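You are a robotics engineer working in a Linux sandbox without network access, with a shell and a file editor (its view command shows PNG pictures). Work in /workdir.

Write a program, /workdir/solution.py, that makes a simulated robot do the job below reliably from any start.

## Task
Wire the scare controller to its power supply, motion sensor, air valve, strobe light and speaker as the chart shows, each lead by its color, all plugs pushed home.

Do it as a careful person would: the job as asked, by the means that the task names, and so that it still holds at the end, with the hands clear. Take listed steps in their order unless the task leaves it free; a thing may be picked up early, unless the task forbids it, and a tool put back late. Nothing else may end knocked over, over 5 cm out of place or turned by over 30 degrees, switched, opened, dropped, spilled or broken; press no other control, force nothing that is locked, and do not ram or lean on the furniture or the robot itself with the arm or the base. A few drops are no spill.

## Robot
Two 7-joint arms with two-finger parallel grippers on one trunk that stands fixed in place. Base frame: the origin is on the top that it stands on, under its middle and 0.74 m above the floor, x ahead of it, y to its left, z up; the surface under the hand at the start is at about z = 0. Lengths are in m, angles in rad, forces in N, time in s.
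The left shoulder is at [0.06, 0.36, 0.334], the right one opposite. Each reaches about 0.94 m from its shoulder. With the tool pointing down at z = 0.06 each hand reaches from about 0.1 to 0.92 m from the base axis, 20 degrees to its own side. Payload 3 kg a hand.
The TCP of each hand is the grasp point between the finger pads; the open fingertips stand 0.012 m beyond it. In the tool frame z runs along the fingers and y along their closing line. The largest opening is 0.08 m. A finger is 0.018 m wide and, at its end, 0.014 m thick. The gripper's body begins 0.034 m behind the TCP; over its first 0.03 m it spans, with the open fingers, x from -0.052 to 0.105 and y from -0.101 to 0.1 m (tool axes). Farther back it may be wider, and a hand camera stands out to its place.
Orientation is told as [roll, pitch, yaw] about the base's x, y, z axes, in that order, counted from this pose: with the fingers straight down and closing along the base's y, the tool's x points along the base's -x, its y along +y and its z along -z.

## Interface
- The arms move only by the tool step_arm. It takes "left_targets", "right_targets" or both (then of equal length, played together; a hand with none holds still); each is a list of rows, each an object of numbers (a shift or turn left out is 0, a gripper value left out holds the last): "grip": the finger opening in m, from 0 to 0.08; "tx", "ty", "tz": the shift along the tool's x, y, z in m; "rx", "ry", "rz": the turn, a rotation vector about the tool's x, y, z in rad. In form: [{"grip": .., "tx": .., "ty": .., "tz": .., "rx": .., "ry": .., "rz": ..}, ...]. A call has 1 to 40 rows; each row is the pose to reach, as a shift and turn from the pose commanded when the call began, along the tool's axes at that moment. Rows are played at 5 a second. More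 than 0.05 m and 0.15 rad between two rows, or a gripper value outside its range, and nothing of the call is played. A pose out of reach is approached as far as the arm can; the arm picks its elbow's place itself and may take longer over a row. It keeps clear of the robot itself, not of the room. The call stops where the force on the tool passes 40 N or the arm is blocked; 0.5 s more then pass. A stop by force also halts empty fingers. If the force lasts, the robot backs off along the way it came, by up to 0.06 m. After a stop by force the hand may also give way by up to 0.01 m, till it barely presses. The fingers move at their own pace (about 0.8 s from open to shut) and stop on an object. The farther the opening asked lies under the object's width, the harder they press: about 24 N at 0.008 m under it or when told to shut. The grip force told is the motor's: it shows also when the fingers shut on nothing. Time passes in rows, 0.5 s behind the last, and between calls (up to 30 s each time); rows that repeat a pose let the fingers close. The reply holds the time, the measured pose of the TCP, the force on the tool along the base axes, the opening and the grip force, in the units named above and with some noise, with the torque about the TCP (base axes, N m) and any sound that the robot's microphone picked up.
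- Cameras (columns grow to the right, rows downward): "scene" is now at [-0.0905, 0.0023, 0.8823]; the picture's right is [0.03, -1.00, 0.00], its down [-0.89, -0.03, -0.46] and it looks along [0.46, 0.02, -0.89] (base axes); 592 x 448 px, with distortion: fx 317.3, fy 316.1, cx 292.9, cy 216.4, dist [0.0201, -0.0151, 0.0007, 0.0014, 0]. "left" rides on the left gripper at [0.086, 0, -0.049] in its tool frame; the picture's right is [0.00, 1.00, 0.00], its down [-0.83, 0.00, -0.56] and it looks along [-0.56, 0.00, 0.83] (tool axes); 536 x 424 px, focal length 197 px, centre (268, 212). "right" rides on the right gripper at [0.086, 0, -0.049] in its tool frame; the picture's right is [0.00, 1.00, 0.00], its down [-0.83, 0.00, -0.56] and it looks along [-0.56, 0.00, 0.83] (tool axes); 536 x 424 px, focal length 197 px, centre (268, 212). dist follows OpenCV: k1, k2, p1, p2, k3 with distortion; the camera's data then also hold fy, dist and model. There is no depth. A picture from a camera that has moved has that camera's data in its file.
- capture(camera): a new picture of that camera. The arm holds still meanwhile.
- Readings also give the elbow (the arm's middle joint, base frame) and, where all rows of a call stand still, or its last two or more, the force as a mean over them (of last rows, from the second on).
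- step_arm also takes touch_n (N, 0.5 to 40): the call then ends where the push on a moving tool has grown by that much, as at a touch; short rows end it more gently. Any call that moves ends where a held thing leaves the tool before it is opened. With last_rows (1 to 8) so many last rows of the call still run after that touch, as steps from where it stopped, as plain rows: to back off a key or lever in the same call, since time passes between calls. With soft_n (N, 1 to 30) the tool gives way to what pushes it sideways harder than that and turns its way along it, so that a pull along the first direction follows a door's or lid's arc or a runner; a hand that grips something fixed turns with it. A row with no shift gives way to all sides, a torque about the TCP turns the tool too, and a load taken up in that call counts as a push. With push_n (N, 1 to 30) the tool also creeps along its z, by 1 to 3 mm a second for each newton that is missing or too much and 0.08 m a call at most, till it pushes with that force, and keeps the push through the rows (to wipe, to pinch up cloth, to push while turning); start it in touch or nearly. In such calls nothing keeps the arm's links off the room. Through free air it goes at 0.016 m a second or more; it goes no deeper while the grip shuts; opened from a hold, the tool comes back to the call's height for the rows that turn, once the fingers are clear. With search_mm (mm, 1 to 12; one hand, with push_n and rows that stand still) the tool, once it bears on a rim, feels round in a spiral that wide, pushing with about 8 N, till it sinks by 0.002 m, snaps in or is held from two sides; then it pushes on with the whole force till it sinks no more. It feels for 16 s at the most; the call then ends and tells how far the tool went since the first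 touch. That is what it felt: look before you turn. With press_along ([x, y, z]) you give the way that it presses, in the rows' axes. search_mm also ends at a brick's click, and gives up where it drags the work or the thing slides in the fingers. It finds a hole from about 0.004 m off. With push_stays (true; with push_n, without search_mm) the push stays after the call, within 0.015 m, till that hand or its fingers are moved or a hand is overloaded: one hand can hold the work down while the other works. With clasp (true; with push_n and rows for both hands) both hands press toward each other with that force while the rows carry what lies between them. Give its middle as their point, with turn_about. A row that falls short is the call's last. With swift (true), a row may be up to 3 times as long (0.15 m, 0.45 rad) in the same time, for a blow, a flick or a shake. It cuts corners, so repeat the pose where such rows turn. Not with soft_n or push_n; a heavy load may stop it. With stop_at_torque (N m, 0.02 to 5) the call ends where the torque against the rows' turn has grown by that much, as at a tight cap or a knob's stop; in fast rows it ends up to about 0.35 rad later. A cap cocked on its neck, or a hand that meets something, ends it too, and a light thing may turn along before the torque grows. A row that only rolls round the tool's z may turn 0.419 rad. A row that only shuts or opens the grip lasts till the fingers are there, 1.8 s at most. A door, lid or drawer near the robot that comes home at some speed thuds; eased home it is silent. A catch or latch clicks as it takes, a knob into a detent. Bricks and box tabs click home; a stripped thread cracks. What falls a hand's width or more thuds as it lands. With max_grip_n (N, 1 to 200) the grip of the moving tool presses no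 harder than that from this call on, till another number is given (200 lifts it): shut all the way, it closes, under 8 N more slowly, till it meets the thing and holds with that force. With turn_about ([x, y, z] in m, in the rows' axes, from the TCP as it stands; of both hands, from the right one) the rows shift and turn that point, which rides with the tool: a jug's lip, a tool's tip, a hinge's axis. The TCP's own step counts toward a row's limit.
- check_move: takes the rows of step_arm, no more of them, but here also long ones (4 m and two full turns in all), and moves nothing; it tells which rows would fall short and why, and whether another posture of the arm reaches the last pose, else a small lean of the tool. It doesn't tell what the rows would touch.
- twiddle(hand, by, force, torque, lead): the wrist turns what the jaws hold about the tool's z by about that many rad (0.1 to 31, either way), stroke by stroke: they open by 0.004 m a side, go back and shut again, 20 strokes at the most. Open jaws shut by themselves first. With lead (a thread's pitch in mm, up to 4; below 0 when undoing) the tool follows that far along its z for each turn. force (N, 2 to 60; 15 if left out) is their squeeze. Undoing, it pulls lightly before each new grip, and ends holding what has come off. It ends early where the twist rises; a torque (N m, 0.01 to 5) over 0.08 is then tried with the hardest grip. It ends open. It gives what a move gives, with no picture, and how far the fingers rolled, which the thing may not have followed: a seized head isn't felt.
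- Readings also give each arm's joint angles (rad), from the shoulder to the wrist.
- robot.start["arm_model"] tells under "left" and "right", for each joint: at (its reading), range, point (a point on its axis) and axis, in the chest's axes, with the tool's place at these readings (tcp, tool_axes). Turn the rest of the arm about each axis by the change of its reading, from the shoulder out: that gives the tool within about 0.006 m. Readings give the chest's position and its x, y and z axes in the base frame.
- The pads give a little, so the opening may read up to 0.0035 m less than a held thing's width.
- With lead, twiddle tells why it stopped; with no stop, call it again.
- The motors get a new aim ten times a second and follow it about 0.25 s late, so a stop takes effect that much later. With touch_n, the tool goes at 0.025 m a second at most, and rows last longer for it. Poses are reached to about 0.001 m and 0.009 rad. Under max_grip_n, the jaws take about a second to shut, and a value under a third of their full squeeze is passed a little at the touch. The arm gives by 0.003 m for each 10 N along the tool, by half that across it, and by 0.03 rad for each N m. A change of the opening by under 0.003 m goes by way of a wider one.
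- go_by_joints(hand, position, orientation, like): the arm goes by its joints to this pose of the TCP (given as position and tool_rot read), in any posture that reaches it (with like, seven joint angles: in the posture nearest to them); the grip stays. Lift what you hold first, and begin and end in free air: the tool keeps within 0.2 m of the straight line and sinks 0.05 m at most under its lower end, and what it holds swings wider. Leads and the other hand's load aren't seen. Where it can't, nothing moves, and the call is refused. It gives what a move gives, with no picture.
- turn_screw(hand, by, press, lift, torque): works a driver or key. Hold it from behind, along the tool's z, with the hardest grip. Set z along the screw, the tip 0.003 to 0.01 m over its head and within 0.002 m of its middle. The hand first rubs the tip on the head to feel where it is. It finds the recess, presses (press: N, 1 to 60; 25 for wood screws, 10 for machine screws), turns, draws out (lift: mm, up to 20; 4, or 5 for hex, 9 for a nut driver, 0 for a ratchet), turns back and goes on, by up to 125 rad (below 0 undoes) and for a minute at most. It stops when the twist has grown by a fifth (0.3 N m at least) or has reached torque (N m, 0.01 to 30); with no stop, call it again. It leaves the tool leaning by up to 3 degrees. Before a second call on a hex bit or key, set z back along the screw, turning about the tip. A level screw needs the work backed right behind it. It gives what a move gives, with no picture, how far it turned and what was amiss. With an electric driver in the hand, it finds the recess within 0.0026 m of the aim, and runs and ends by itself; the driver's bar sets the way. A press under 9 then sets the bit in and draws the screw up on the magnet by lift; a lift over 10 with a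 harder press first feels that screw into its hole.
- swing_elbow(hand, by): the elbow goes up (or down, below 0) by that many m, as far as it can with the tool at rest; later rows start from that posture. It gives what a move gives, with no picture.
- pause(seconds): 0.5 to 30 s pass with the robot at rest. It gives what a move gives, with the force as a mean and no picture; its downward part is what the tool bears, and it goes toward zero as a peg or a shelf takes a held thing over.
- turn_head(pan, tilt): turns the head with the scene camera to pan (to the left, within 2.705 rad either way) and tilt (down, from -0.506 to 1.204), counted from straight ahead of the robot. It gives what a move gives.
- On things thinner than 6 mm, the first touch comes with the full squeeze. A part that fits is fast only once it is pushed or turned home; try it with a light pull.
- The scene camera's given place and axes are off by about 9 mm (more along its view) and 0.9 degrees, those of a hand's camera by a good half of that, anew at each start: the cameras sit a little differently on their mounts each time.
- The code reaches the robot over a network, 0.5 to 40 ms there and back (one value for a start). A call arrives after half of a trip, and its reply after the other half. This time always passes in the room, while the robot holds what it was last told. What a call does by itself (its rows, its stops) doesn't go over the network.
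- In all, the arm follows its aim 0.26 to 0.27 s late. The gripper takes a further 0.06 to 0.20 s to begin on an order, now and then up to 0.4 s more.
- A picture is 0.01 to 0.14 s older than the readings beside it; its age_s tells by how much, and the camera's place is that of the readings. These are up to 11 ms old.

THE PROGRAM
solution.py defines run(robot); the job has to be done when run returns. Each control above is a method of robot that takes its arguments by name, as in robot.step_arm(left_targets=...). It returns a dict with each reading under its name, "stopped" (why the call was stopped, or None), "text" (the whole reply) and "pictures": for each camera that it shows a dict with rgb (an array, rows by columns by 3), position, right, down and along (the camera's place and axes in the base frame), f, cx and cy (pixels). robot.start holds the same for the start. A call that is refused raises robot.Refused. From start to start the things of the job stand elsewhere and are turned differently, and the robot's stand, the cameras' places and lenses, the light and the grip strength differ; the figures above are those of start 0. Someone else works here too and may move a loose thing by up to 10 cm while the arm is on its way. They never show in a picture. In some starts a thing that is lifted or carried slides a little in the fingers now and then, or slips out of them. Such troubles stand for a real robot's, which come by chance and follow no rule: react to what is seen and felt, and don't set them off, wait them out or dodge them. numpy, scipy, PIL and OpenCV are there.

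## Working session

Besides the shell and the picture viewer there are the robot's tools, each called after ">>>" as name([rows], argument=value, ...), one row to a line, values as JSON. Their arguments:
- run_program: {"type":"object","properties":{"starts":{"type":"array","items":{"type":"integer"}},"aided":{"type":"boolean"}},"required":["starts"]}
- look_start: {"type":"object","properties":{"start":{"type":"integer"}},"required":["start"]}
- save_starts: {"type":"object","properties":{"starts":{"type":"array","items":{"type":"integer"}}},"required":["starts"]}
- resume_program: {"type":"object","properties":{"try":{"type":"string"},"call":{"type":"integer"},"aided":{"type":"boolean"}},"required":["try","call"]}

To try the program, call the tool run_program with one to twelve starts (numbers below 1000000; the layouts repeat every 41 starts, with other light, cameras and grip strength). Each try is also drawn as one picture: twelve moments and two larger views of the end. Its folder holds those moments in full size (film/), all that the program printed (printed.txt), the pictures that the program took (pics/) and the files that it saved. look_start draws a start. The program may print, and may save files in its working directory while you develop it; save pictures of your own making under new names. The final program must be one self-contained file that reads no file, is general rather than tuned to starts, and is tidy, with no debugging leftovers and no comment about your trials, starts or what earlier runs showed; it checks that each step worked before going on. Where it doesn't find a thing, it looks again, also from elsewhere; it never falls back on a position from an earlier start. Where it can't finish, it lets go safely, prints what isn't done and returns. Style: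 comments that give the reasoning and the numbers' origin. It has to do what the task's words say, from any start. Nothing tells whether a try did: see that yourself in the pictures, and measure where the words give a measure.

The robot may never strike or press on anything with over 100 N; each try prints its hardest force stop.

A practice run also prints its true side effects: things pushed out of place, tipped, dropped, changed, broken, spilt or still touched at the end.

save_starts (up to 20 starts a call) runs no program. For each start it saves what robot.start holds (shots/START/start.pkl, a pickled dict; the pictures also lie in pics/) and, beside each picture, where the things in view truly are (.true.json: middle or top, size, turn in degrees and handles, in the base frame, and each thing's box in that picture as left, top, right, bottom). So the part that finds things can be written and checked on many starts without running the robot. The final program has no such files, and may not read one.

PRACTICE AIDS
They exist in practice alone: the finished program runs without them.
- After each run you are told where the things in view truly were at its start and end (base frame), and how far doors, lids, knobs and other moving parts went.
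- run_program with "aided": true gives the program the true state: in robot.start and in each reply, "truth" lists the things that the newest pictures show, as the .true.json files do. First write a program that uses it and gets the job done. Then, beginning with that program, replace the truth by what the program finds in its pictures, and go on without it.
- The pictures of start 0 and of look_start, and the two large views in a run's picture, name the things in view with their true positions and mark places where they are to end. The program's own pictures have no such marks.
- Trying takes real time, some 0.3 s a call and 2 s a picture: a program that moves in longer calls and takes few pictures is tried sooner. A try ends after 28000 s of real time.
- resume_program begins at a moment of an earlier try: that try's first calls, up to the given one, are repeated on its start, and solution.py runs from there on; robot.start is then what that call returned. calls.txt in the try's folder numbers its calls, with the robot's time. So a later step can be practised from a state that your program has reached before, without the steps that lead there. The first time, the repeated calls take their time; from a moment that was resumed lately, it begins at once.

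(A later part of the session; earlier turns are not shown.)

```bash
cd /workdir && sed -n 480,900p solution.py
```

```text
    # A plug goes in at any roll about its pin, so the roll is not kept.
    plug.axes = plug.changed([0, 0, 0, -np.arctan2(plug.axes[2, 1], plug.axes[2, 2]), 0, 0]).axes
    return plug


# ---------------------------------------------------------------- the bench from above
CELL = 0.002
GRID = patch_of(np.arange(-0.42, -0.012, CELL), np.arange(WALL_Y, 0.46, CELL), 0.006)
LYING = (0.004, 0.004, 0.001, 0.0, 0.03, 0.3)    # spread of a lying plug about a first guess


def lengths_along(line):
    return np.r_[0.0, np.cumsum(np.linalg.norm(np.diff(line, axis=0), axis=1))]


def shows_seated(views, board, socket, colour):
    """Whether a plug's rear end shows in front of this socket.  The rest of it is seen against
    the device, whose glossy face takes on any colour."""
    rear = patch_of(np.linspace(-0.037, -0.028, 4), np.linspace(-0.003, 0.003, 4), 0.001)
    view = min(views, key=lambda view: view.slant(board.socket(socket)))
    return view.sample(view.shares[colour], board.to_base(SOCKETS[socket] + rear)).mean() > 0.52


class Bench:
    """What the overhead views show: a map for each colour, and the loose plugs."""

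    def __init__(self, views, board):
        self.views, self.board = views, board
        points = board.to_base(GRID)
        # Each cell is taken from the view that looks at it most steeply: the leads that are
        # plugged in arch through the air, and from aside they seem to lie elsewhere.
        slants = [view.slant(points)
                  + 9 * (view.sample(1.0 - np.float32(view.dark | view.blind), points) < 1)
                  for view in views]
        self.choice = np.argmin(slants, axis=0)
        self.seen = np.min(slants, axis=0) < 9
        self.seen &= ~((GRID[..., 1] > 0.372) & (GRID[..., 0] > -0.235))     # the stand
        self.seen &= np.linalg.norm(points[..., :2], axis=2) > 0.09          # the mast
        for side in (1, -1):
            self.seen &= np.linalg.norm(points[..., :2] - shoulder(side)[:2], axis=2) > 0.085
        self.maps = {colour: self.seen * np.choose(self.choice, [
            view.sample(view.shares[colour], points) for view in views]) for colour in HUES}
        self.plugs = {colour: self.find_plugs(colour) for colour in HUES}

    def cell(self, points):
        index = np.round((self.board.from_base(points) - GRID[0, 0]) / CELL).astype(int)
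        return tuple(np.clip(index[..., k], 0, GRID.shape[k] - 1) for k in (0, 1))

    def view_of(self, point):
        return self.views[self.choice[self.cell(point)]]

    def find_plugs(self, colour):
        """The two best plug-shaped patches of this colour."""
        own = self.maps[colour].astype(np.float32)
        others = np.max([m for c, m in self.maps.items() if c != colour], axis=0)
        filled = np.maximum(own, 0.5 * others).astype(np.float32)    # a lead may lie over it
        x, y = np.mgrid[-9:10, -9:10] * CELL
        angles = np.arange(0, np.pi, np.pi / 12)
        scores = []
        for angle in angles:
            along, across = (x * np.cos(a) + y * np.sin(a) for a in (angle, angle + np.pi / 2))
            body = np.float32((abs(along) < 0.0125) & (abs(across) < 0.0055))
            scores.append(np.minimum(cv2.filter2D(filled, -1, body / body.sum()),
                                     cv2.filter2D(own, -1, 1.3 * body / body.sum())))
        score = np.max(scores, axis=0)
        plugs = []
        for _ in range(7):
            at = np.unravel_index(score.argmax(), score.shape)
            if score[at] < 0.6:
                break
            centre = self.board.to_base([*GRID[at][:2], PLUG_HALF_WIDTH])
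            yaw = self.board.yaw + angles[np.argmax([s[at] for s in scores])]
            # The sleeve and the cable behind it tell the plug's rear from its front.
            both = [fit_plug([self.view_of(centre)], Plug(colour, centre, turn_z(way)), LYING)
                    for way in (yaw, yaw + np.pi)]
            plug = max(both, key=lambda p: p.match + 0.4 * self.tail(p))
            if plug.match > 0.6 and plug.covered < 0.45:     # else it is another plug's shadow
                plugs.append(plug)
            for spot in (centre, *plug.place([[0.008, 0, 0], [-0.008, 0, 0], [-0.022, 0, 0]])):
                distance = np.linalg.norm((GRID - self.board.from_base(spot))[..., :2], axis=2)
                score[distance < 0.011] = 0
        plugs.sort(key=lambda p: 0.5 * p.covered - p.match)
        return [plug for i, plug in enumerate(plugs) if all(
            np.linalg.norm(plug.centre - better.centre) > 0.013 for better in plugs[:i])][:2]

    def tail(self, plug):
        """How much of its cable (0 to 1) shows behind the plug, beyond the length of a pin."""
        ways = heading(np.linspace(-0.8, 0.8, 25))
        fan = [[-0.022, 0.0, 0.0] - radius * ways for radius in np.arange(0.008, 0.036, 0.002)]
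        return self.cables(plug.place(fan), [plug.colour]).max(axis=1).mean()

    def cables(self, points, colours):
        """How much (0 to 1) of a lead with one of these colours lies at each of the points."""
        at = self.cell(points)
        shares = [self.maps[colour][at] for colour in colours]
        return ramp(np.max(shares + [np.zeros(at[0].shape)], axis=0), 0.1, 0.4)

    def crossings(self, plug, course, colours):
        """How far behind the plug's middle leads of these colours pass over it or its cable."""
        line = np.vstack([plug.place([[0.023, 0.0, 0.0], [-0.023, 0.0, 0.0]]), course[2:]])
        behind = np.arange(-0.023, 0.048, 0.001)
        line = np.stack([np.interp(behind + 0.023, lengths_along(line), v) for v in line.T], axis=1)
        aside = np.cross(np.gradient(line, axis=0) / 0.001, [0.0, 0.0, 1.0])
        strip = line[:, None] + aside[:, None] * np.c_[[-0.005, -0.0015, 0.0, 0.0015, 0.005]]
        view = self.view_of(plug.centre)
        hidden = view.sample(view.shares[plug.colour], strip)[:, 1:4].max(axis=1) < 0.4
        over = np.zeros(len(line), bool)
        for colour in colours:
            other = view.sample(view.shares[colour], strip) > 0.4
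            nearby = ndimage.maximum_filter1d(other, 21, axis=0)     # it goes on at both sides
            over |= hidden & other[:, 2] & nearby[:, 0] & nearby[:, 4]
        return behind[over]

    def course(self, first, second):
        """The line of a loose lead, from the front of one plug to that of the other."""
        ends = [plug.place(np.c_[np.arange(0.014, -0.024, -CELL)] * [1, 0, 0])
                for plug in (first, second)]
        return np.vstack([ends[0], self.trace(first.colour, ends[0][-1], ends[1][-1]),
                          ends[1][::-1]])

    def lies_over(self, upper, lower):
        """Whether the first of two leads, given by their courses, passes over the second.
        Where they cross, the upper one keeps its colour and the other shows a gap."""
        apart = cdist(upper[:, :2], lower[:, :2])

        def gap(course, aloof, spot):
            view, away = self.view_of(spot[0]), cdist(course[:, :2], spot[:, :2]).min(axis=1)
            aside = np.cross(np.gradient(course, axis=0) / CELL, [0.0, 0.0, 1.0])
            strip = course[:, None] + aside[:, None] * np.c_[np.linspace(-0.002, 0.002, 5)]
            tones = np.log(view.sample(view.rgb, strip) + 10)
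            tones -= 0.5 * tones.mean(axis=2, keepdims=True)         # hue counts more than shade
            own = np.median(tones[np.argsort(away + (aloof < 0.005))[:30], 2], axis=0)
            return np.linalg.norm(tones[away < 0.003] - own, axis=2).min(axis=1).max()

        for run, in ndimage.find_objects(ndimage.label(apart.min(axis=1) < 0.002)[0]):
            # With a gap of over 0.45 in both, a third lead lies on top.
            if gap(upper, apart.min(axis=1), upper[run]) < min(
                    gap(lower, apart.min(axis=0), upper[run]) - 0.08, 0.45):
                return True
        return False

    def trace(self, colour, start, end=None):
        """The cable's course from start to end; without an end, as far as it shows."""
        own = self.maps[colour]
        others = np.max([m for c, m in self.maps.items() if c != colour], axis=0)
        # The cheapest way follows the colour, ducks under other leads and avoids bare bench.
        cost = np.minimum(1 + 24 * ramp(own, 0.3, 0.05), 5 + 20 * ramp(others, 0.3, 0.05))
        cost[~self.seen] = 8
        index = np.arange(cost.size).reshape(cost.shape)
        pairs = [(index[:-1], index[1:], 1.0), (index[:, :-1], index[:, 1:], 1.0),
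                 (index[:-1, :-1], index[1:, 1:], 1.41), (index[:-1, 1:], index[1:, :-1], 1.41)]
        first, second = (np.concatenate([pair[k].ravel() for pair in pairs]) for k in (0, 1))
        length = np.concatenate([np.full(pair[0].size, pair[2]) for pair in pairs])
        graph = sparse.csr_matrix((length * (cost.flat[first] + cost.flat[second]) / 2,
                                   (first, second)), shape=(cost.size, cost.size))
        effort, before = dijkstra(graph, False, index[self.cell(start)], return_predecessors=True)
        if end is None:
            # The way on which most of the cable shows, for the least effort besides.
            tree = sparse.csr_matrix((0.01 + (own.flat[before >= 0] > 0.2), (
                before[before >= 0], np.flatnonzero(before >= 0))), shape=graph.shape)
            node = np.argmax(dijkstra(tree, True, index[self.cell(start)]) - 0.06 * effort)
        else:
            node = index[self.cell(end)]
        course = []
        while node >= 0:
            course.append(GRID.reshape(-1, 3)[node])
            node = before[node]
        return self.board.to_base(ndimage.uniform_filter1d(course[::-1], 5, axis=0, mode="nearest"))

    def follow(self, plug):
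        """The cable's course from this plug on, as far as it shows.  Unlike the cheapest way,
        this goes straight on where the cable crosses itself, and so round any loop."""
        kink, bend, length = np.meshgrid(np.linspace(-0.3, 0.3, 7), np.linspace(-60, 60, 25),
                                         CELL * np.arange(1, 19), indexing="ij")
        turns = (kink + bend * length).reshape(-1, length.shape[2])
        stiffness = (0.2 * abs(kink) + 0.002 * abs(bend))[..., 0].ravel()
        others = [colour for colour in HUES if colour != plug.colour]
        course, yaw = [plug.place([-0.025, 0.0, 0.0])], plug.yaw + np.pi
        while len(course) * CELL < CABLE_LENGTH[plug.colour]:
            arcs = course[-1] + CELL * np.cumsum(heading(yaw + turns), axis=1)
            own = self.maps[plug.colour][self.cell(arcs)]
            score = np.maximum(ramp(own, 0.05, 0.6), 0.4 * self.cables(arcs, others)).mean(axis=1)
            best = np.argmax(score - stiffness)
            if score[best] < 0.3 or own[best].max() < 0.2:
                break
            course += list(arcs[best, :3])
            yaw += turns[best, 3]
        return np.array(course)


# ---------------------------------------------------------------- moving
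LEAN = 0.26          # lifts the hand's front over the devices, and keeps its camera off the bench
CARRY_Z = 0.105      # the hand and a held plug pass over the devices
HIGH_Z = 0.22        # a move by joints may sink 0.05 m and tilt; the devices are 0.112 m high
SNAG_N = 4.0         # a lead weighs next to nothing, and 7.5 N pull a plug out of its socket
PLUG_GRIP = 0.005    # gives the full squeeze on a plug, yet crushes no cable if the plug escapes


class Trouble(Exception):
    """A step did not work out; the bench is looked at anew."""


class Hand:
    """One arm.  Every move is reckoned from the measured pose, so errors don't add up."""

    def __init__(self, job, name, side):
        self.job, self.robot, self.name, self.side = job, job.robot, name, side
        self.mount, self.gains = np.zeros(6), None
        self.yaw = 0.0                   # counted on through half turns, like the wrist joint
        self.elbow_room = False

    def read(self, what):
        return np.array(self.job.reading[f"{self.name}_{what}"], float)

    @property
    def pose(self):
        yaw, roll, pitch = Rotation.from_euler("xyz", self.read("tool_rot")).as_euler("ZXY")
        return make_pose(self.read("position"), self.yaw + wrap(yaw - self.yaw), -pitch, roll)

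    @property
    def width(self):
        return float(self.read("gripper_width"))

    @property
    def holding(self):
        return self.width > 0.001 and self.read("grasp_force") > 3.0

    @property
    def elbow_out(self):
        return self.side * (self.read("elbow") - shoulder(self.side))[1]

    @staticmethod
    def wrist(pose):
        return pose[:3] - 0.207 * tool_axes(pose)[:, 2]

    def span(self, pose):
        """From the shoulder to the last but one joint, which lies 0.088 m aside of the wrist."""
        x, y, z = (self.wrist(pose) - shoulder(self.side)) @ tool_axes(pose)
        return np.hypot(np.hypot(x, y) - 0.088, z)

    def roll(self, pose):
        """About how far the last joint is turned in."""
        arm = self.wrist(pose) - shoulder(self.side)
        return self.side * (np.arctan2(arm[1], arm[0]) - pose[3])

    def crowding(self, pose):
        """The shift that gives the wrist enough room beside the other arm's shoulder."""
        away = (self.wrist(pose) - shoulder(-self.side)) * [1, 1, 0]
        return away * max(0.19 / np.linalg.norm(away) - 1, 0.0)

    def reaches(self, pose, margin=0.0):
        """A quick judgement from the arm's model: the elbow's range gives spans of 0.213 to
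        0.719 m, and the last joint rolls from -2.08 to 3.65 rad.  Under 0.25 m or -1.9 rad, and
        sooner if the hand leans far, the arm helps itself by swinging its elbow out."""
        span, roll = self.span(pose), self.roll(pose)
        least_span, least_roll = 0.25 + 0.5 * max(pose[4] - LEAN, 0.0), -1.9
        if self.elbow_room:
            least_span, least_roll = 0.235, max(-2.4, -1.7 - 15 * (span - 0.235))
        return least_span + margin < span < 0.715 - margin and least_roll < roll < 3.4

    def strain(self, pose):
        """A cost for poses that fold the arm or its wrist tightly, or crowd the other arm."""
        return (0.5 * (self.span(pose) < 0.3) + 0.5 * (self.roll(pose) < -1.9)
                + 20 * np.linalg.norm(self.crowding(pose)))

    def rows(self, poses, grip=None):
        start = self.pose
        axes = tool_axes(start)
        rows = []
        for pose in poses:
            shift = axes.T @ (pose[:3] - start[:3])
            turn = Rotation.from_matrix(axes.T @ tool_axes(pose)).as_rotvec()
            row = dict(zip(("tx", "ty", "tz", "rx", "ry", "rz"), map(float, np.r_[shift, turn])))
            if grip is not None:
                row["grip"] = float(grip)
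            rows.append(row)
        return {self.name + "_targets": rows}

    def eased(self, pose):
        """On its way high over the bench, the hand leans back where the arm would fold tightly."""
        tight = 0.0 if self.elbow_room else max(0.262 - self.span(pose), 0.0)
        return pose - [0, 0, 0, 0, min(6.0 * tight, 0.3) * ramp(pose[2], 0.06, 0.085), 0]

    def path(self, waypoints, step, turn):
        def between(stations, slack):
            poses = [self.pose]
            for pose in stations:
                shift, spin = np.linalg.norm((pose - poses[-1]).reshape(2, 3), axis=1)
                count = np.ceil(max(shift / step, spin / turn, 1) / slack)
                poses += list(np.linspace(poses[-1], pose, int(count) + 1)[1:])
            return poses[1:]

        return between(map(self.eased, between(waypoints, 1.0)), 1.07)

    def can_follow(self, *waypoints):
        try:
            reply = self.robot.check_move(**self.rows(self.path(waypoints, 0.25, 1.0)))
        except self.robot.Refused:
            return False
        return "fall short" not in reply["text"]

    def play(self, poses, grip=None, **options):
        """One call; tells whether it ran to its end."""
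        reply = self.job.reading = self.robot.step_arm(**self.rows(poses, grip), **options)
        self.yaw = poses[-1][3]
        self.yaw = self.pose[3]
        return not reply["stopped"] and "out of reach" not in reply["text"]

    def try_move(self, *waypoints, grip=None, step=0.04, hold=0, **options):
        poses = self.path(waypoints, step, 0.125)
        poses += [poses[-1]] * hold
        while poses:
            changes = np.diff([self.pose, *poses], axis=0).reshape(-1, 2, 3)
            moved, turned = np.cumsum(np.linalg.norm(changes, axis=2), axis=0).T
            # A call has 40 rows at most, and its rotation vectors must stay under half a turn.
            count = min(40, np.searchsorted(turned, 2.7))
            if not self.elbow_room:
                # The elbow may stray as far as the wrist goes.  Beside the wall it is looked
                # after every little while, and set upright again.
                if self.elbow_out > 0.05 and self.pose[2] > 0.075:
                    self.job.reading = self.robot.swing_elbow(hand=self.name, by=0.1)
                room = max(0.12 - self.elbow_out, 0.06)
                count = min(count, max(np.searchsorted(moved + 0.2 * turned, room), 2))
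            if not self.play(poses[:count], grip, **options):
                return False
            poses = poses[count:]
        return True

    def move(self, *waypoints, **options):
        if not self.try_move(*waypoints, **options):
            raise Trouble(self.job.reading["stopped"] or "a pose is out of reach")

    def rise(self):
        """Lift the hand well clear of the bench; tells whether it is up.  A loop of cable may
        cling to the fingers: then they follow its pull a little, so that it drops off."""
        for limit in SNAG_N * np.array([1, 1, 1, 2, 4, 7]):
            if self.pose[2] >= HIGH_Z - 0.01:
                break
            self.try_move(shifted(self.pose, [0.0, 0.0, 0.02]),
                          at_height(shifted(self.pose, self.crowding(self.pose)), HIGH_Z),
                          touch_n=float(limit))
            if not (self.job.reading["stopped"] and self.job.board):
                break
            pull = self.read("ft_force") * [1, 1, 0]
            slack = shifted(self.pose, 0.04 * pull / (np.linalg.norm(pull) + 1.0))
            if Obstacles(self.job.board, self.job.filled).gap(slack, self.width) > 0.003:
                self.try_move(slack, hold=3, touch_n=2 * SNAG_N)
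        return self.pose[2] >= HIGH_Z - 0.01

    def travel(self, pose):
        """Go to a pose high over the bench and arrive with the elbow upright.  Left to
        itself, the elbow wanders from move to move, and in time it would meet the wall."""
        if not self.rise():
            self.try_move(at_height(pose, self.pose[2] + 0.15))
        inward = -self.roll(make_pose(pose[:3]))
        turn = Rotation.from_matrix(tool_axes(pose) @ DOWN).as_euler("xyz")
        try:
            self.job.reading = self.robot.go_by_joints(
                hand=self.name, position=pose[:3].tolist(), orientation=turn.tolist(),
                like=[inward, 0.3, 0.0, 1.9, 0.0, 1.2, inward])
            self.yaw = pose[3]
        except self.robot.Refused:
            self.move(pose)
        if self.job.reading["stopped"]:
            raise Trouble(self.job.reading["stopped"])

    def lower(self, pose, touch_n=4.0):
        """Go down the last bit gently; gives how far above the pose the hand has ended."""
        creep = [shifted(pose, [0.0, 0.0, 0.001 * mm]) for mm in range(4, -1, -1)]
        self.try_move(*creep, step=0.0025, touch_n=touch_n)
        return self.pose[2] - pose[2]

    def press(self, direction, force, **options):
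        along = direction @ tool_axes(self.pose)
        self.play([self.pose] * 5, push_n=force, press_along=along.tolist(), **options)

    def grip(self, opening):
        if not self.play([self.pose], opening):              # a stop halts the fingers too
            self.play([self.pose], opening)

    def close_on_plug(self):
        """Shut slowly, which the jaws do under 8 N, and only then squeeze in full.  At speed they
        may knock the plug out from between them and ride up on it."""
        self.play([self.pose], PLUG_GRIP, max_grip_n=6.0)
        if not self.play([self.pose], PLUG_GRIP, max_grip_n=200.0):
            self.play([self.pose], PLUG_GRIP)

    def withdraw(self, opening):
        """Leave a plug in its socket.  A press leaves the arm's aim some 7 mm ahead of the
        hand, and the next move makes up for that: so this one must lead away from the device."""
        self.grip(opening)
        back = shifted(self.pose, -0.009 * heading(self.job.board.yaw))
        self.move(shifted(back, [0.0, 0.0, 0.003]), at_height(back, CARRY_Z + 0.01), step=0.025)

    def look(self):
        picture, board = self.robot.capture(camera=self.name)["pictures"][self.name], self.job.board
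        if self.gains is None:
            bench = patch_of(np.arange(-0.15, -0.05, 0.002), np.arange(-0.2, 0.2, 0.002))
            self.gains = white_balance(picture, board.to_base(bench))
        view = View(picture, self.mount, self.gains)
        pose, inner = self.pose, self.width / 2
        for side in (1, -1):             # the pads are dark, and they mirror any plug's colour
            finger = ((-0.0095, 0.0095), (side * (inner - 0.001), side * (inner + 0.015)),
                      (-0.034, 0.0125))
            view.mark(view.blind, pose[:3] + box_corners(finger) @ tool_axes(pose).T)
        view.dark |= view.blind
        for box in (PLATE, DEVICES):
            view.mark(view.dark, board.to_base(box_corners(box)))
        for socket in self.job.filled:
            view.mark(view.blind, board.to_base(SOCKETS[socket] + box_corners(SEATED_PLUG)))
        return view


# ---------------------------------------------------------------- planning
STAND_OFF = 0.020    # from a plug's body to the device before the push: the longer pins are 14 mm
ACROSS, REVERSED, ALONG, ASKEW, CABLE = "across", "reversed", "along", "askew", "cable"
# What the opening reads with a good hold: a plug is 14 by 30 mm, a cable 3.5 mm thick.
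HELD_WIDTH = {ACROSS: (0.011, 0.016), REVERSED: (0.011, 0.016), ALONG: (0.011, 0.035),
              ASKEW: (0.011, 0.06), CABLE: (0.001, 0.0055)}
```

```bash
cd /workdir && sed -n 900,1330p solution.py
```

```text
@functools.lru_cache(None)
def hand_outline(opening):
    """Points on the hand's underside, in tool axes."""
    inner = opening / 2

    def both_sides(xs, ys, z):
        return [(x, side * y, z) for x in xs for y in ys for side in (1, -1)]

    return np.array(
        both_sides((-0.009, 0.0, 0.009), inner + np.array([0.0, 0.007, 0.014]), 0.012)  # fingers
        + both_sides((-0.009, 0.009), [inner + 0.016], -0.008)
        + both_sides((-0.011, 0.011), [inner + 0.022], -0.02)
        + both_sides((-0.018, 0.018), np.linspace(0.0, 0.101, 11), -0.034)              # palm
        + both_sides((-0.032, 0.032), np.linspace(0.0, 0.104, 5), -0.06)
        + both_sides([-0.052], (0.0, 0.02), -0.045)                                     # its nose
        + both_sides(np.linspace(0.03, 0.104, 7), (0.0, 0.012, 0.024), -0.036)          # camera
        + both_sides([0.105], (0.0, 0.021), -0.07))                                     # its back


class Obstacles:
    """Boxes that stand on the bench, each turned about the vertical."""

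    def __init__(self, board, filled=(), plugs=()):
        self.boxes = []
        for box in FIXTURES:
            self.add(board.origin, board.yaw, box)
        for socket in filled:            # with the stiff first piece of its cable
            self.add(board.socket(socket), board.yaw, ((-0.05, 0.0), (-0.008, 0.008), (0, 0.0495)))
        for side in (1, -1):             # the arms' bases, with the room that they are given
            self.add(shoulder(side), 0.0, ((-0.2, 0.095), (-0.095, 0.095), (0, 0.4)))
        self.add(np.zeros(3), 0.0, ((-0.2, 0.06), (-0.055, 0.055), (0, 1.0)))        # the mast
        for plug in plugs:
            top = plug.centre[2] + 0.008
            self.add(plug.centre, plug.yaw, ((-0.016, 0.016), (-0.0078, 0.0078), (0, top)))
            self.add(plug.centre, plug.yaw, ((-0.028, 0.028), (-0.003, 0.003), (0, top - 0.005)))
        self.boxes = np.array(self.boxes)

    def add(self, origin, yaw, box):
        middle = origin + turn_z(yaw) @ np.mean(box, axis=1)
        halves = np.ptp(box[:2], axis=1) / 2
        self.boxes.append([*middle[:2], np.cos(yaw), np.sin(yaw), *halves, box[2][1]])

    def gap(self, pose, opening):
        """The least room between the hand and any of them; below 0 they touch."""
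        points = pose[:3] + hand_outline(opening) @ tool_axes(pose).T
        x, y, cos, sin, half_x, half_y, top = self.boxes.T[:, :, None]
        dx, dy = points[:, 0] - x, points[:, 1] - y
        return np.maximum.reduce([abs(dx * cos + dy * sin) - half_x,
                                  abs(dy * cos - dx * sin) - half_y, points[:, 2] - top]).min()


@dataclasses.dataclass
class Grasp:
    """One way to take a plug, or its cable.

    ACROSS takes the body by its sides with the pin ahead: only so can it be plugged in.  The
    hand is 0.2 m long in the way it closes, so next to the board or in a crowd that doesn't
    fit; then the plug is first laid elsewhere, taken REVERSED, ALONG its body, ASKEW or by its
    CABLE.
    """
    hand: Hand
    kind: str
    turn: float                          # from the plug's heading to the tool's
    lean: float
    opening: float
    low: float = 0.0015                  # from the bench up to the fingertips
    offset: tuple = (0.0, 0.0)           # of the fingers from its middle, along the tool's x and y
    cost: float = 0.0

    def pose(self, plug, near):
        """The pose in which the fingers shut; near is a yaw that settles the whole turns."""
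        pose = make_pose(plug.centre, near + wrap(plug.yaw + self.turn - near), self.lean)
        if self.kind == ALONG:           # the fingertips rest on the pin and the sleeve
            up = 0.003
        else:
            radius = 0.002 if self.kind == CABLE else PLUG_HALF_WIDTH
            # They stay low on a plug that is propped up: held too high, it would squirt out.
            tips = max(self.low - plug.centre[2], min(self.low, 0.0015) - radius)
            edge = (0.009 + self.offset[0]) * np.sin(self.lean)      # of the leaning tips
            up = (tips + edge) / np.cos(self.lean)
        return shifted(pose, tool_axes(pose) @ [*self.offset, -0.012 - up])

    @property
    def lift(self):
        """A plug is lifted over the leads that hang from the sockets; a cable is drawn along."""
        return [0.0, 0.0, 0.018 if self.kind == CABLE else 0.055]

    def shut(self):
        """The grasp as it is once the pads have squared the thing between them."""
        if self.kind == ALONG:
            return self
        return dataclasses.replace(self, turn=np.pi * round(self.turn / np.pi))


@dataclasses.dataclass
class Step:
    """Take the thing (the plug, or a spot on its cable); then plug it in, or lay it down."""
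    cost: float
    grasp: Grasp
    plug: Plug
    thing: Plug
    yaw: float                           # of the tool as it takes hold
    socket: int
    place: np.ndarray = None             # the tool's pose for laying it down
    roll: float = 0.0                    # of the tool at the socket


def in_tool_axes(plug, pose):
    axes = tool_axes(pose)
    return Plug(plug.colour, (plug.centre - pose[:3]) @ axes, axes.T @ plug.axes)


def well_held(lean):
    """A plug as it sits in the hand when all went as planned, in tool axes."""
    flat = Plug(None, [0.0, 0.0, PLUG_HALF_WIDTH], np.eye(3))
    return in_tool_axes(flat, Grasp(None, ACROSS, 0.0, lean, 0.0).pose(flat, 0.0))


def socket_pose(board, socket, held, gap, roll, tilt=0.0):
    """The tool's pose with the held plug (given in tool axes) gap short of home, its pin
    level or raised by the tilt."""
    lean = np.arctan2(held.axes[2, 0], -held.axes[0, 0]) + tilt
    pose = make_pose(board.socket(socket), board.yaw, lean, roll)
    pin = tool_axes(pose) @ held.place([PLUG_HALF_LENGTH + 0.006, 0.0, 0.0])
    return shifted(pose, (0.006 - gap) * heading(board.yaw) - pin)


def ways_to_socket(board, socket, hands):
    """{(hand, lean): (roll, cost)}: with which least roll about the pin each of them gets there.

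    A roll brings the wrist nearer to the shoulder, but the palm's corner down to the other plugs.
    That corner is round, and so has some 5 mm more room than the outline tells.
    """
    bare, wired = Obstacles(board), Obstacles(board, set(range(len(SOCKETS))) - {socket})
    ways = {}
    for hand, lean in itertools.product(hands, (LEAN, 0.17, 0.35, 0.09)):
        for roll in -hand.side * np.arange(0.0, 0.37, 0.02):
            poses = [socket_pose(board, socket, well_held(lean), gap, roll)
                     for gap in (0.0, STAND_OFF)]
            if all(hand.reaches(pose) and bare.gap(pose, 0.024) > 0.002
                   and wired.gap(pose, 0.024) > -0.0035 for pose in poses):
                ways[hand, lean] = roll, abs(roll) + 0.4 * hand.strain(poses[1])
                break
    return ways


class Planner:
    """Chooses the next step for one plug, given the bench as it lies.

    Costs are rough odds of a mishap, scaled so that laying a plug elsewhere costs about 1.
    """

    def __init__(self, job, bench, plug, socket, yields_to=None):
        self.job, self.board, self.bench = job, job.board, bench
        self.yields_to = yields_to       # the colour of a lead that is to be plugged in first
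        self.plug, self.socket, self.ways = plug, socket, job.ways[socket]
        self.failures, self.moves = job.failures[socket], job.mishaps[socket, "moved"]
        self.loose = [p for plugs in bench.plugs.values() for p in plugs if p is not plug]
        self.obstacles = Obstacles(self.board, job.filled, self.loose)
        left, right = job.wiring[plug.colour]
        self.side, mate = (1, right) if socket == left else (-1, left)
        # The lead's far end: the other socket, the other plug, or out of sight.
        self.anchored = mate in job.filled
        self.far_end = next((p.centre for p in self.loose if p.colour == plug.colour), None)
        if self.anchored:
            self.far_end = self.board.entry(mate)
        self.course = bench.trace(plug.colour, plug.place([-0.025, 0.0, 0.0]), self.far_end)
        if lengths_along(self.course)[-1] < CABLE_LENGTH[plug.colour] - 0.08:    # a short cut
            self.course = max(self.course, bench.follow(plug), key=len)
        self.others = [colour for colour in HUES if colour != plug.colour]
        self.arches = [colour for colour in self.others if job.filled & set(job.wiring[colour])]
        # Lifted from under a lead that is plugged in, a plug would hook it and pull it out.
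        crossings = list(bench.crossings(plug, self.course, self.arches))
        around = plug.place(patch_of(np.arange(-0.08, 0.04, CELL), np.arange(-0.04, 0.04, CELL)))
        held_down = socket in job.caught or plug.covered > 0.1       # also by one that runs along
        if held_down and bench.cables(around, self.arches).mean() > 0.005:
            crossings.append(0.04)
        self.pinned_at = max(crossings, default=None)
        self.crossed = len(bench.crossings(plug, self.course, self.others)) > 0

    def holds(self, grasp, thing, margin=0.0):
        """The tool's poses (they differ by whole turns) in which this grasp is clear to make."""
        poses = [grasp.pose(thing, self.side * quarters * np.pi / 2) for quarters in (1, -3)]
        poses = [pose for pose in poses if grasp.hand.reaches(pose, margin)
                 and grasp.hand.reaches(at_height(pose, CARRY_Z), margin)]
        least = margin + (0.0005 if grasp.kind == ALONG else 0.0015)
        return poses if poses and self.obstacles.gap(poses[0], grasp.opening) > least else []

    def loops(self, yaw):
        """Whether a plug that is taken at this yaw is turned to the board the wrong way round.
        That lays a loop in its cable, which may get between the plug and the socket."""
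        return self.side * yaw < -np.pi / 2

    def in_the_way(self, grasp, thing):
        """The cost of the cables that lie where the fingers come down and close."""
        pose, inner = grasp.pose(thing, 0.0), grasp.opening / 2

        def share(nearest, colours, steepness=8):
            across = np.arange(nearest, inner + 0.017, 0.002)
            tips = patch_of(np.arange(-0.01, 0.011, 0.002), np.r_[across, -across], 0.012)
            found = self.bench.cables(pose[:3] + tips @ tool_axes(pose).T, colours)
            return min(0.7, steepness * found.mean()) + 2 * found.mean()

        if grasp.kind == CABLE:
            # The fingertips must get down to the bench, except just behind the plug: there the
            # cable is still high enough to be taken over another that lies flat.
            raised = np.linalg.norm(thing.centre - self.plug.centre) < 0.04
            return max((1.0 if raised else 3.0) * share(0.0, self.others, 20),
                       3.0 * share(0.0, self.arches, 20), 2.0 * share(inner, [thing.colour]))
        if grasp.kind == ALONG:
            return max(0.4 * share(0.014, self.others), share(0.014, self.arches))
        if grasp.kind == ASKEW:
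            return max(share(0.007, self.others), 2.0 * share(0.007, self.arches))
        # Fingertips 4.5 mm up pass over a lying cable, though not over one that hangs.
        lying = max(share(0.007, self.others), share(0.0105, [thing.colour]))
        return max((0.4 if grasp.low > 0.004 else 2.0) * lying, share(0.007, self.arches))

    def rate(self, grasp, thing):
        """The grasp's steps without their sequel, with what speaks against them as cost."""
        poses = self.holds(grasp, thing)
        if not poses:
            return []
        cost = (grasp.cost + self.in_the_way(grasp, thing)
                + 0.3 * (self.obstacles.gap(poses[0], grasp.opening) < 0.003)
                + 0.1 * (grasp.hand is not self.job.hand)
                + 0.5 * self.failures[grasp.kind] + self.failures[grasp.kind, grasp.hand])
        cost += sum(kind == grasp.kind and np.linalg.norm(spot - thing.centre) < 0.02
                    for kind, spot in self.job.awkward)
        if grasp.kind == ASKEW:          # as it is turned, its pin may swing against the board
            swing = 0.029 * abs(np.cos(poses[0][3] - self.board.yaw))
            cost += 1.0 * (self.board.depth(thing.centre) - swing < 0.012)
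        if grasp.kind != CABLE:
            cost += max(4.0 * (self.pinned_at is not None), 2.0 * (thing.covered > 0.05),
                        0.6 * self.crossed)
        return [Step(cost + grasp.hand.strain(pose), grasp, self.plug, thing, pose[3], self.socket)
                for pose in poses]

    @staticmethod
    def by_the_sides(hand, kind, lean):
        """A low hold is the better one: held high, a plug tips when its pin meets the rim."""
        turn = 0.0 if kind == ACROSS else np.pi
        return [Grasp(hand, kind, turn, lean, opening, low, (0.0, aside),
                      abs(lean - LEAN) + 60 * (low - 0.0015) + 10 * (0.028 - opening + abs(aside)))
                for opening, aside in ((0.028, 0.0), (0.022, 0.0), (0.024, 0.002), (0.024, -0.002))
                for low in (0.0015, 0.0045)]

    @staticmethod
    def by_the_ends(hand, turn):
        """Up to 0.2 rad off the plug's axis, the pads hold its end faces.  Farther off, they
        would ride up over its round corners; so there they go down beside the pin and the
        cable, which takes a wider opening, and they turn the plug as they close."""
        off = np.arcsin(abs(np.cos(turn)))
        if off < 0.21:
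            kind, opening, cost = ALONG, 0.040, 0.3 + 1.5 * off
        elif 0.36 < off < 1.3:
            opening = round(np.clip(0.014 + 0.026 / np.tan(off), 0.034, 0.08), 3)
            kind, cost = ASKEW, 0.3 + 12 * opening
        else:
            return []
        return [Grasp(hand, kind, turn, lean, opening, 0.003, (back, 0.0),
                      cost + 0.2 * lean + 30 * abs(back))
                for lean in (0.09, 0.25, 0.33, 0.40) for back in (0.0, -0.003, 0.003, 0.0055)]

    def plug_in(self):
        """The best step that takes the plug straight to its socket, or None."""
        steps = []
        for (hand, lean), (roll, cost) in self.ways.items() if self.plug.match else ():
            for grasp in self.by_the_sides(hand, ACROSS, lean):
                for step in self.rate(grasp, self.plug):
                    step.roll = roll
                    step.cost += cost + 1.2 * self.loops(step.yaw)
                    steps.append(step)
        return min(steps, key=lambda step: step.cost, default=None)

    def ready(self, centre, yaw):
        """Whether a plug that lay there could be taken to its socket, with room to spare."""
        plug = Plug(None, centre, turn_z(yaw))
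        return any(not self.loops(pose[3]) for hand, lean in self.ways
                   if lean == LEAN or (hand, LEAN) not in self.ways
                   for pose in self.holds(Grasp(hand, ACROSS, 0.0, lean, 0.034), plug, 0.008))

    def spots(self, trailing):
        """(cost, centre, yaw) of the best places to lay the plug down, the cheapest first."""
        plug = self.plug
        grid = patch_of(np.arange(-0.34, -0.09, 0.015), np.arange(-0.40, 0.35, 0.015))
        centres = self.board.to_base(grid.reshape(-1, 3)) + [0.0, 0.0, PLUG_HALF_WIDTH]

        def near(point, reach):
            return np.linalg.norm(centres - point, axis=1, keepdims=True) < reach

        shift = (centres - plug.centre)[:, :2]
        distance = np.linalg.norm(shift, axis=1, keepdims=True)
        if trailing:                     # a dragged plug ends up pointing back the way it came
            yaws = np.arctan2(-shift[:, 1:], -shift[:, :1])
            cost = 9.0 * (distance < 0.06)
            if self.pinned_at is not None:                   # straight back, and well clear
                cost += abs(wrap(yaws - plug.yaw)) + 9.0 * (distance < self.pinned_at + 0.06)
        else:
            turns = np.linspace(-0.9, 0.9, 7)
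            yaws = np.tile(plug.yaw + turns, (len(centres), 1))
            cost = 0.35 * abs(turns) + 9.0 * (distance < 0.03)
        cost += 2.0 * distance
        if self.far_end is not None:
            span = np.linalg.norm((centres - self.far_end)[:, :2], axis=1, keepdims=True)
            if self.anchored:            # it must not get taut
                cost += 9.0 * (span > CABLE_LENGTH[plug.colour] - 0.07)
            else:                        # the stiff cable would push its other plug away
                pushed = np.linalg.norm((plug.centre - self.far_end)[:2]) - span
                cost += 2.0 * np.maximum(pushed - 0.03, 0)
        along = heading(yaws)
        aside = np.cross([0.0, 0.0, 1.0], along)
        under = [self.bench.cables(centres[:, None] + x * along + y * aside, self.others)
                 for x in np.linspace(-0.024, 0.024, 5) for y in np.linspace(-0.028, 0.028, 15)]
        cost += 5.0 * np.mean(under, axis=0)
        for other in self.loose:
            cost += 9.0 * near(other.centre, 0.04)
        if self.yields_to:
            cost += 2.0 * self.job.overhung(centres, self.yields_to, 0.25, 0.01)[:, None]
        for kind, spot in self.job.awkward:
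            cost += 0.6 * (kind == ACROSS) * near(spot, 0.06)
        good, makeshift = [], []
        for flat in np.argsort(cost, axis=None):
            at = np.unravel_index(flat, cost.shape)
            if cost[at] > 5.0 or len(good) == 60:
                break
            centre, yaw = centres[at[0]], yaws[at]
            # Let go, the springy cable turns the plug part of the way back to where it would
            # point by itself; a lead bends over some 0.25 m when its end is moved sideways.
            free = plug.yaw + np.arctan((centre - plug.centre) @ plug.axes[:, 1] / 0.25)
            back = 0.0 if trailing else 0.6 * wrap(free - yaw)
            if all(self.ready(centre, yaw + t) for t in (min(back, 0) - 0.15, max(back, 0) + 0.15)):
                good.append((cost[at], centre, yaw))
            elif trailing and self.pinned_at is not None:    # freed, even if it needs another move
                makeshift.append((cost[at] + 1.0, centre, yaw))
        return sorted(good + makeshift[:150], key=lambda spot: spot[0])

    def plug_holds(self):
        """The best step, still without its place, of each sort of grasp on the plug itself."""
        for hand in self.job.hands:
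            sorts = [self.by_the_sides(hand, kind, lean)
                     for kind in (ACROSS, REVERSED) for lean in (LEAN, 0.09)]
            facing = self.board.yaw - self.plug.yaw
            turns = [*(facing + np.linspace(-0.16, 0.16, 5)),
                     *(eighths * np.pi / 4 for eighths in (-3, -2, -1, 1, 2, 3))]
            for grasps in sorts + [self.by_the_ends(hand, turn) for turn in turns]:
                rated = [step for grasp in grasps for step in self.rate(grasp, self.plug)]
                if rated and self.plug.match:
                    yield min(rated, key=lambda step: step.cost), 0.0

    def cable_holds(self):
        """The best steps that take the cable, each with how far behind the plug they take it."""
        course, colour = self.course, self.plug.colour
        behind = 0.025 + lengths_along(course)
        own = self.bench.maps[colour][self.bench.cell(course)]
        rated = []
        for i in range(3, len(course) - 6, 2):
            # Behind a plug in its socket the cable hangs in the air for about 0.1 m.
            hanging = self.anchored and behind[i] > CABLE_LENGTH[colour] - 0.08
            if hanging or own[i - 3:i + 4].min() < 0.15 or behind[i] < (self.pinned_at or 0) + 0.02:
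                continue
            dx, dy, _ = course[max(i - 5, 0)] - course[i + 5]
            spot = Plug(colour, [*course[i, :2], 0.002], turn_z(np.arctan2(dy, dx)))
            # A lead that runs under or beside this one would be taken along with it.
            strip = spot.place(patch_of(np.arange(-0.026, 0.027, CELL), (-0.004, 0.0, 0.004)))
            cost = 0.8 + 3.0 * behind[i] + 3.0 * self.bench.cables(strip, self.others).mean()
            # Where the hand has no room to close across the cable, it closes at a slant.
            for slant in (0.0, 0.5, 0.9):
                opening = round(0.011 + 0.023 * np.tan(slant), 3)
                grasps = [Grasp(hand, CABLE, turn, 0.0, opening, 0.0, cost=cost + 0.5 * slant)
                          for hand in self.job.hands
                          for turn in {slant, -slant, np.pi + slant, np.pi - slant}]
                steps = [step for grasp in grasps for step in self.rate(grasp, spot)]
                rated += [(step, behind[i]) for step in steps]
                if steps:
                    break
        return sorted(rated, key=lambda pair: pair[0].cost)[:40]

    def sweep(self, start, end):
        """The cost of leads that hang from their sockets in the way of fingers going low."""
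        fingers = np.linspace(-0.02, 0.02, 11)
        points = np.linspace(start, end, 12)[:, None, None] + patch_of(fingers, fingers)
        hanging = self.bench.cables(points, self.arches) * (self.board.depth(points) < 0.14)
        return 1.5 * min(1.0, 30 * hanging.mean())

    def way_is_clear(self, step, place):
        grasp = step.grasp
        way = np.linspace(grasp.pose(step.thing, step.yaw), place, 6)[1:-1]
        return self.obstacles.gap(place, grasp.opening) > 0.003 and all(
            self.obstacles.gap(shifted(pose, grasp.lift), 0.0) > 0.0 for pose in way)

    def lay_elsewhere(self):
        """The best step that brings the plug to where it can be taken to its socket, or None."""
        spots = [self.spots(trailing) for trailing in (False, True)]
        best = None
        for step, behind in [*self.plug_holds(), *self.cable_holds()]:
            grasp = step.grasp
            trailing = grasp.kind == CABLE and (behind > 0.075 or self.pinned_at is not None)
            for cost, centre, yaw in spots[bool(trailing)]:
                if best and step.cost + cost >= best.cost:
                    break
                middle = [*(centre - behind * heading(yaw))[:2], step.thing.centre[2]]
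                place = grasp.shut().pose(Plug(None, middle, turn_z(yaw)), step.yaw)
                spare = CABLE_LENGTH[self.plug.colour] - behind - 0.05
                if self.anchored and np.linalg.norm(middle - self.far_end) > spare:
                    continue
                if grasp.hand.reaches(place, 0.02) and self.way_is_clear(step, place):
                    cost += step.cost + grasp.hand.strain(place)
                    if grasp.kind == CABLE:
                        cost += self.sweep(step.thing.centre, middle)
                    if not best or cost < best.cost:
                        best = dataclasses.replace(step, cost=cost, place=place)
        return best

    def best_step(self):
        """Plug it in if that is easy; each move that it has had makes the choice less choosy."""
        direct = self.plug_in()
        if direct and direct.cost < 0.8 + 0.4 * self.moves:
            return direct
        moved = self.lay_elsewhere()
        if moved:
            moved.cost += 0.8 + 0.3 * self.moves
        return min(filter(None, (direct, moved)), key=lambda step: step.cost, default=None)


# ---------------------------------------------------------------- the job
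DOWNWARD = -0.594    # at this lean the hand's camera looks straight down
HOME_N = 20.0        # a plug that is well in line goes home with 9 N
ALL_SOCKETS = frozenset(range(len(SOCKETS)))
```

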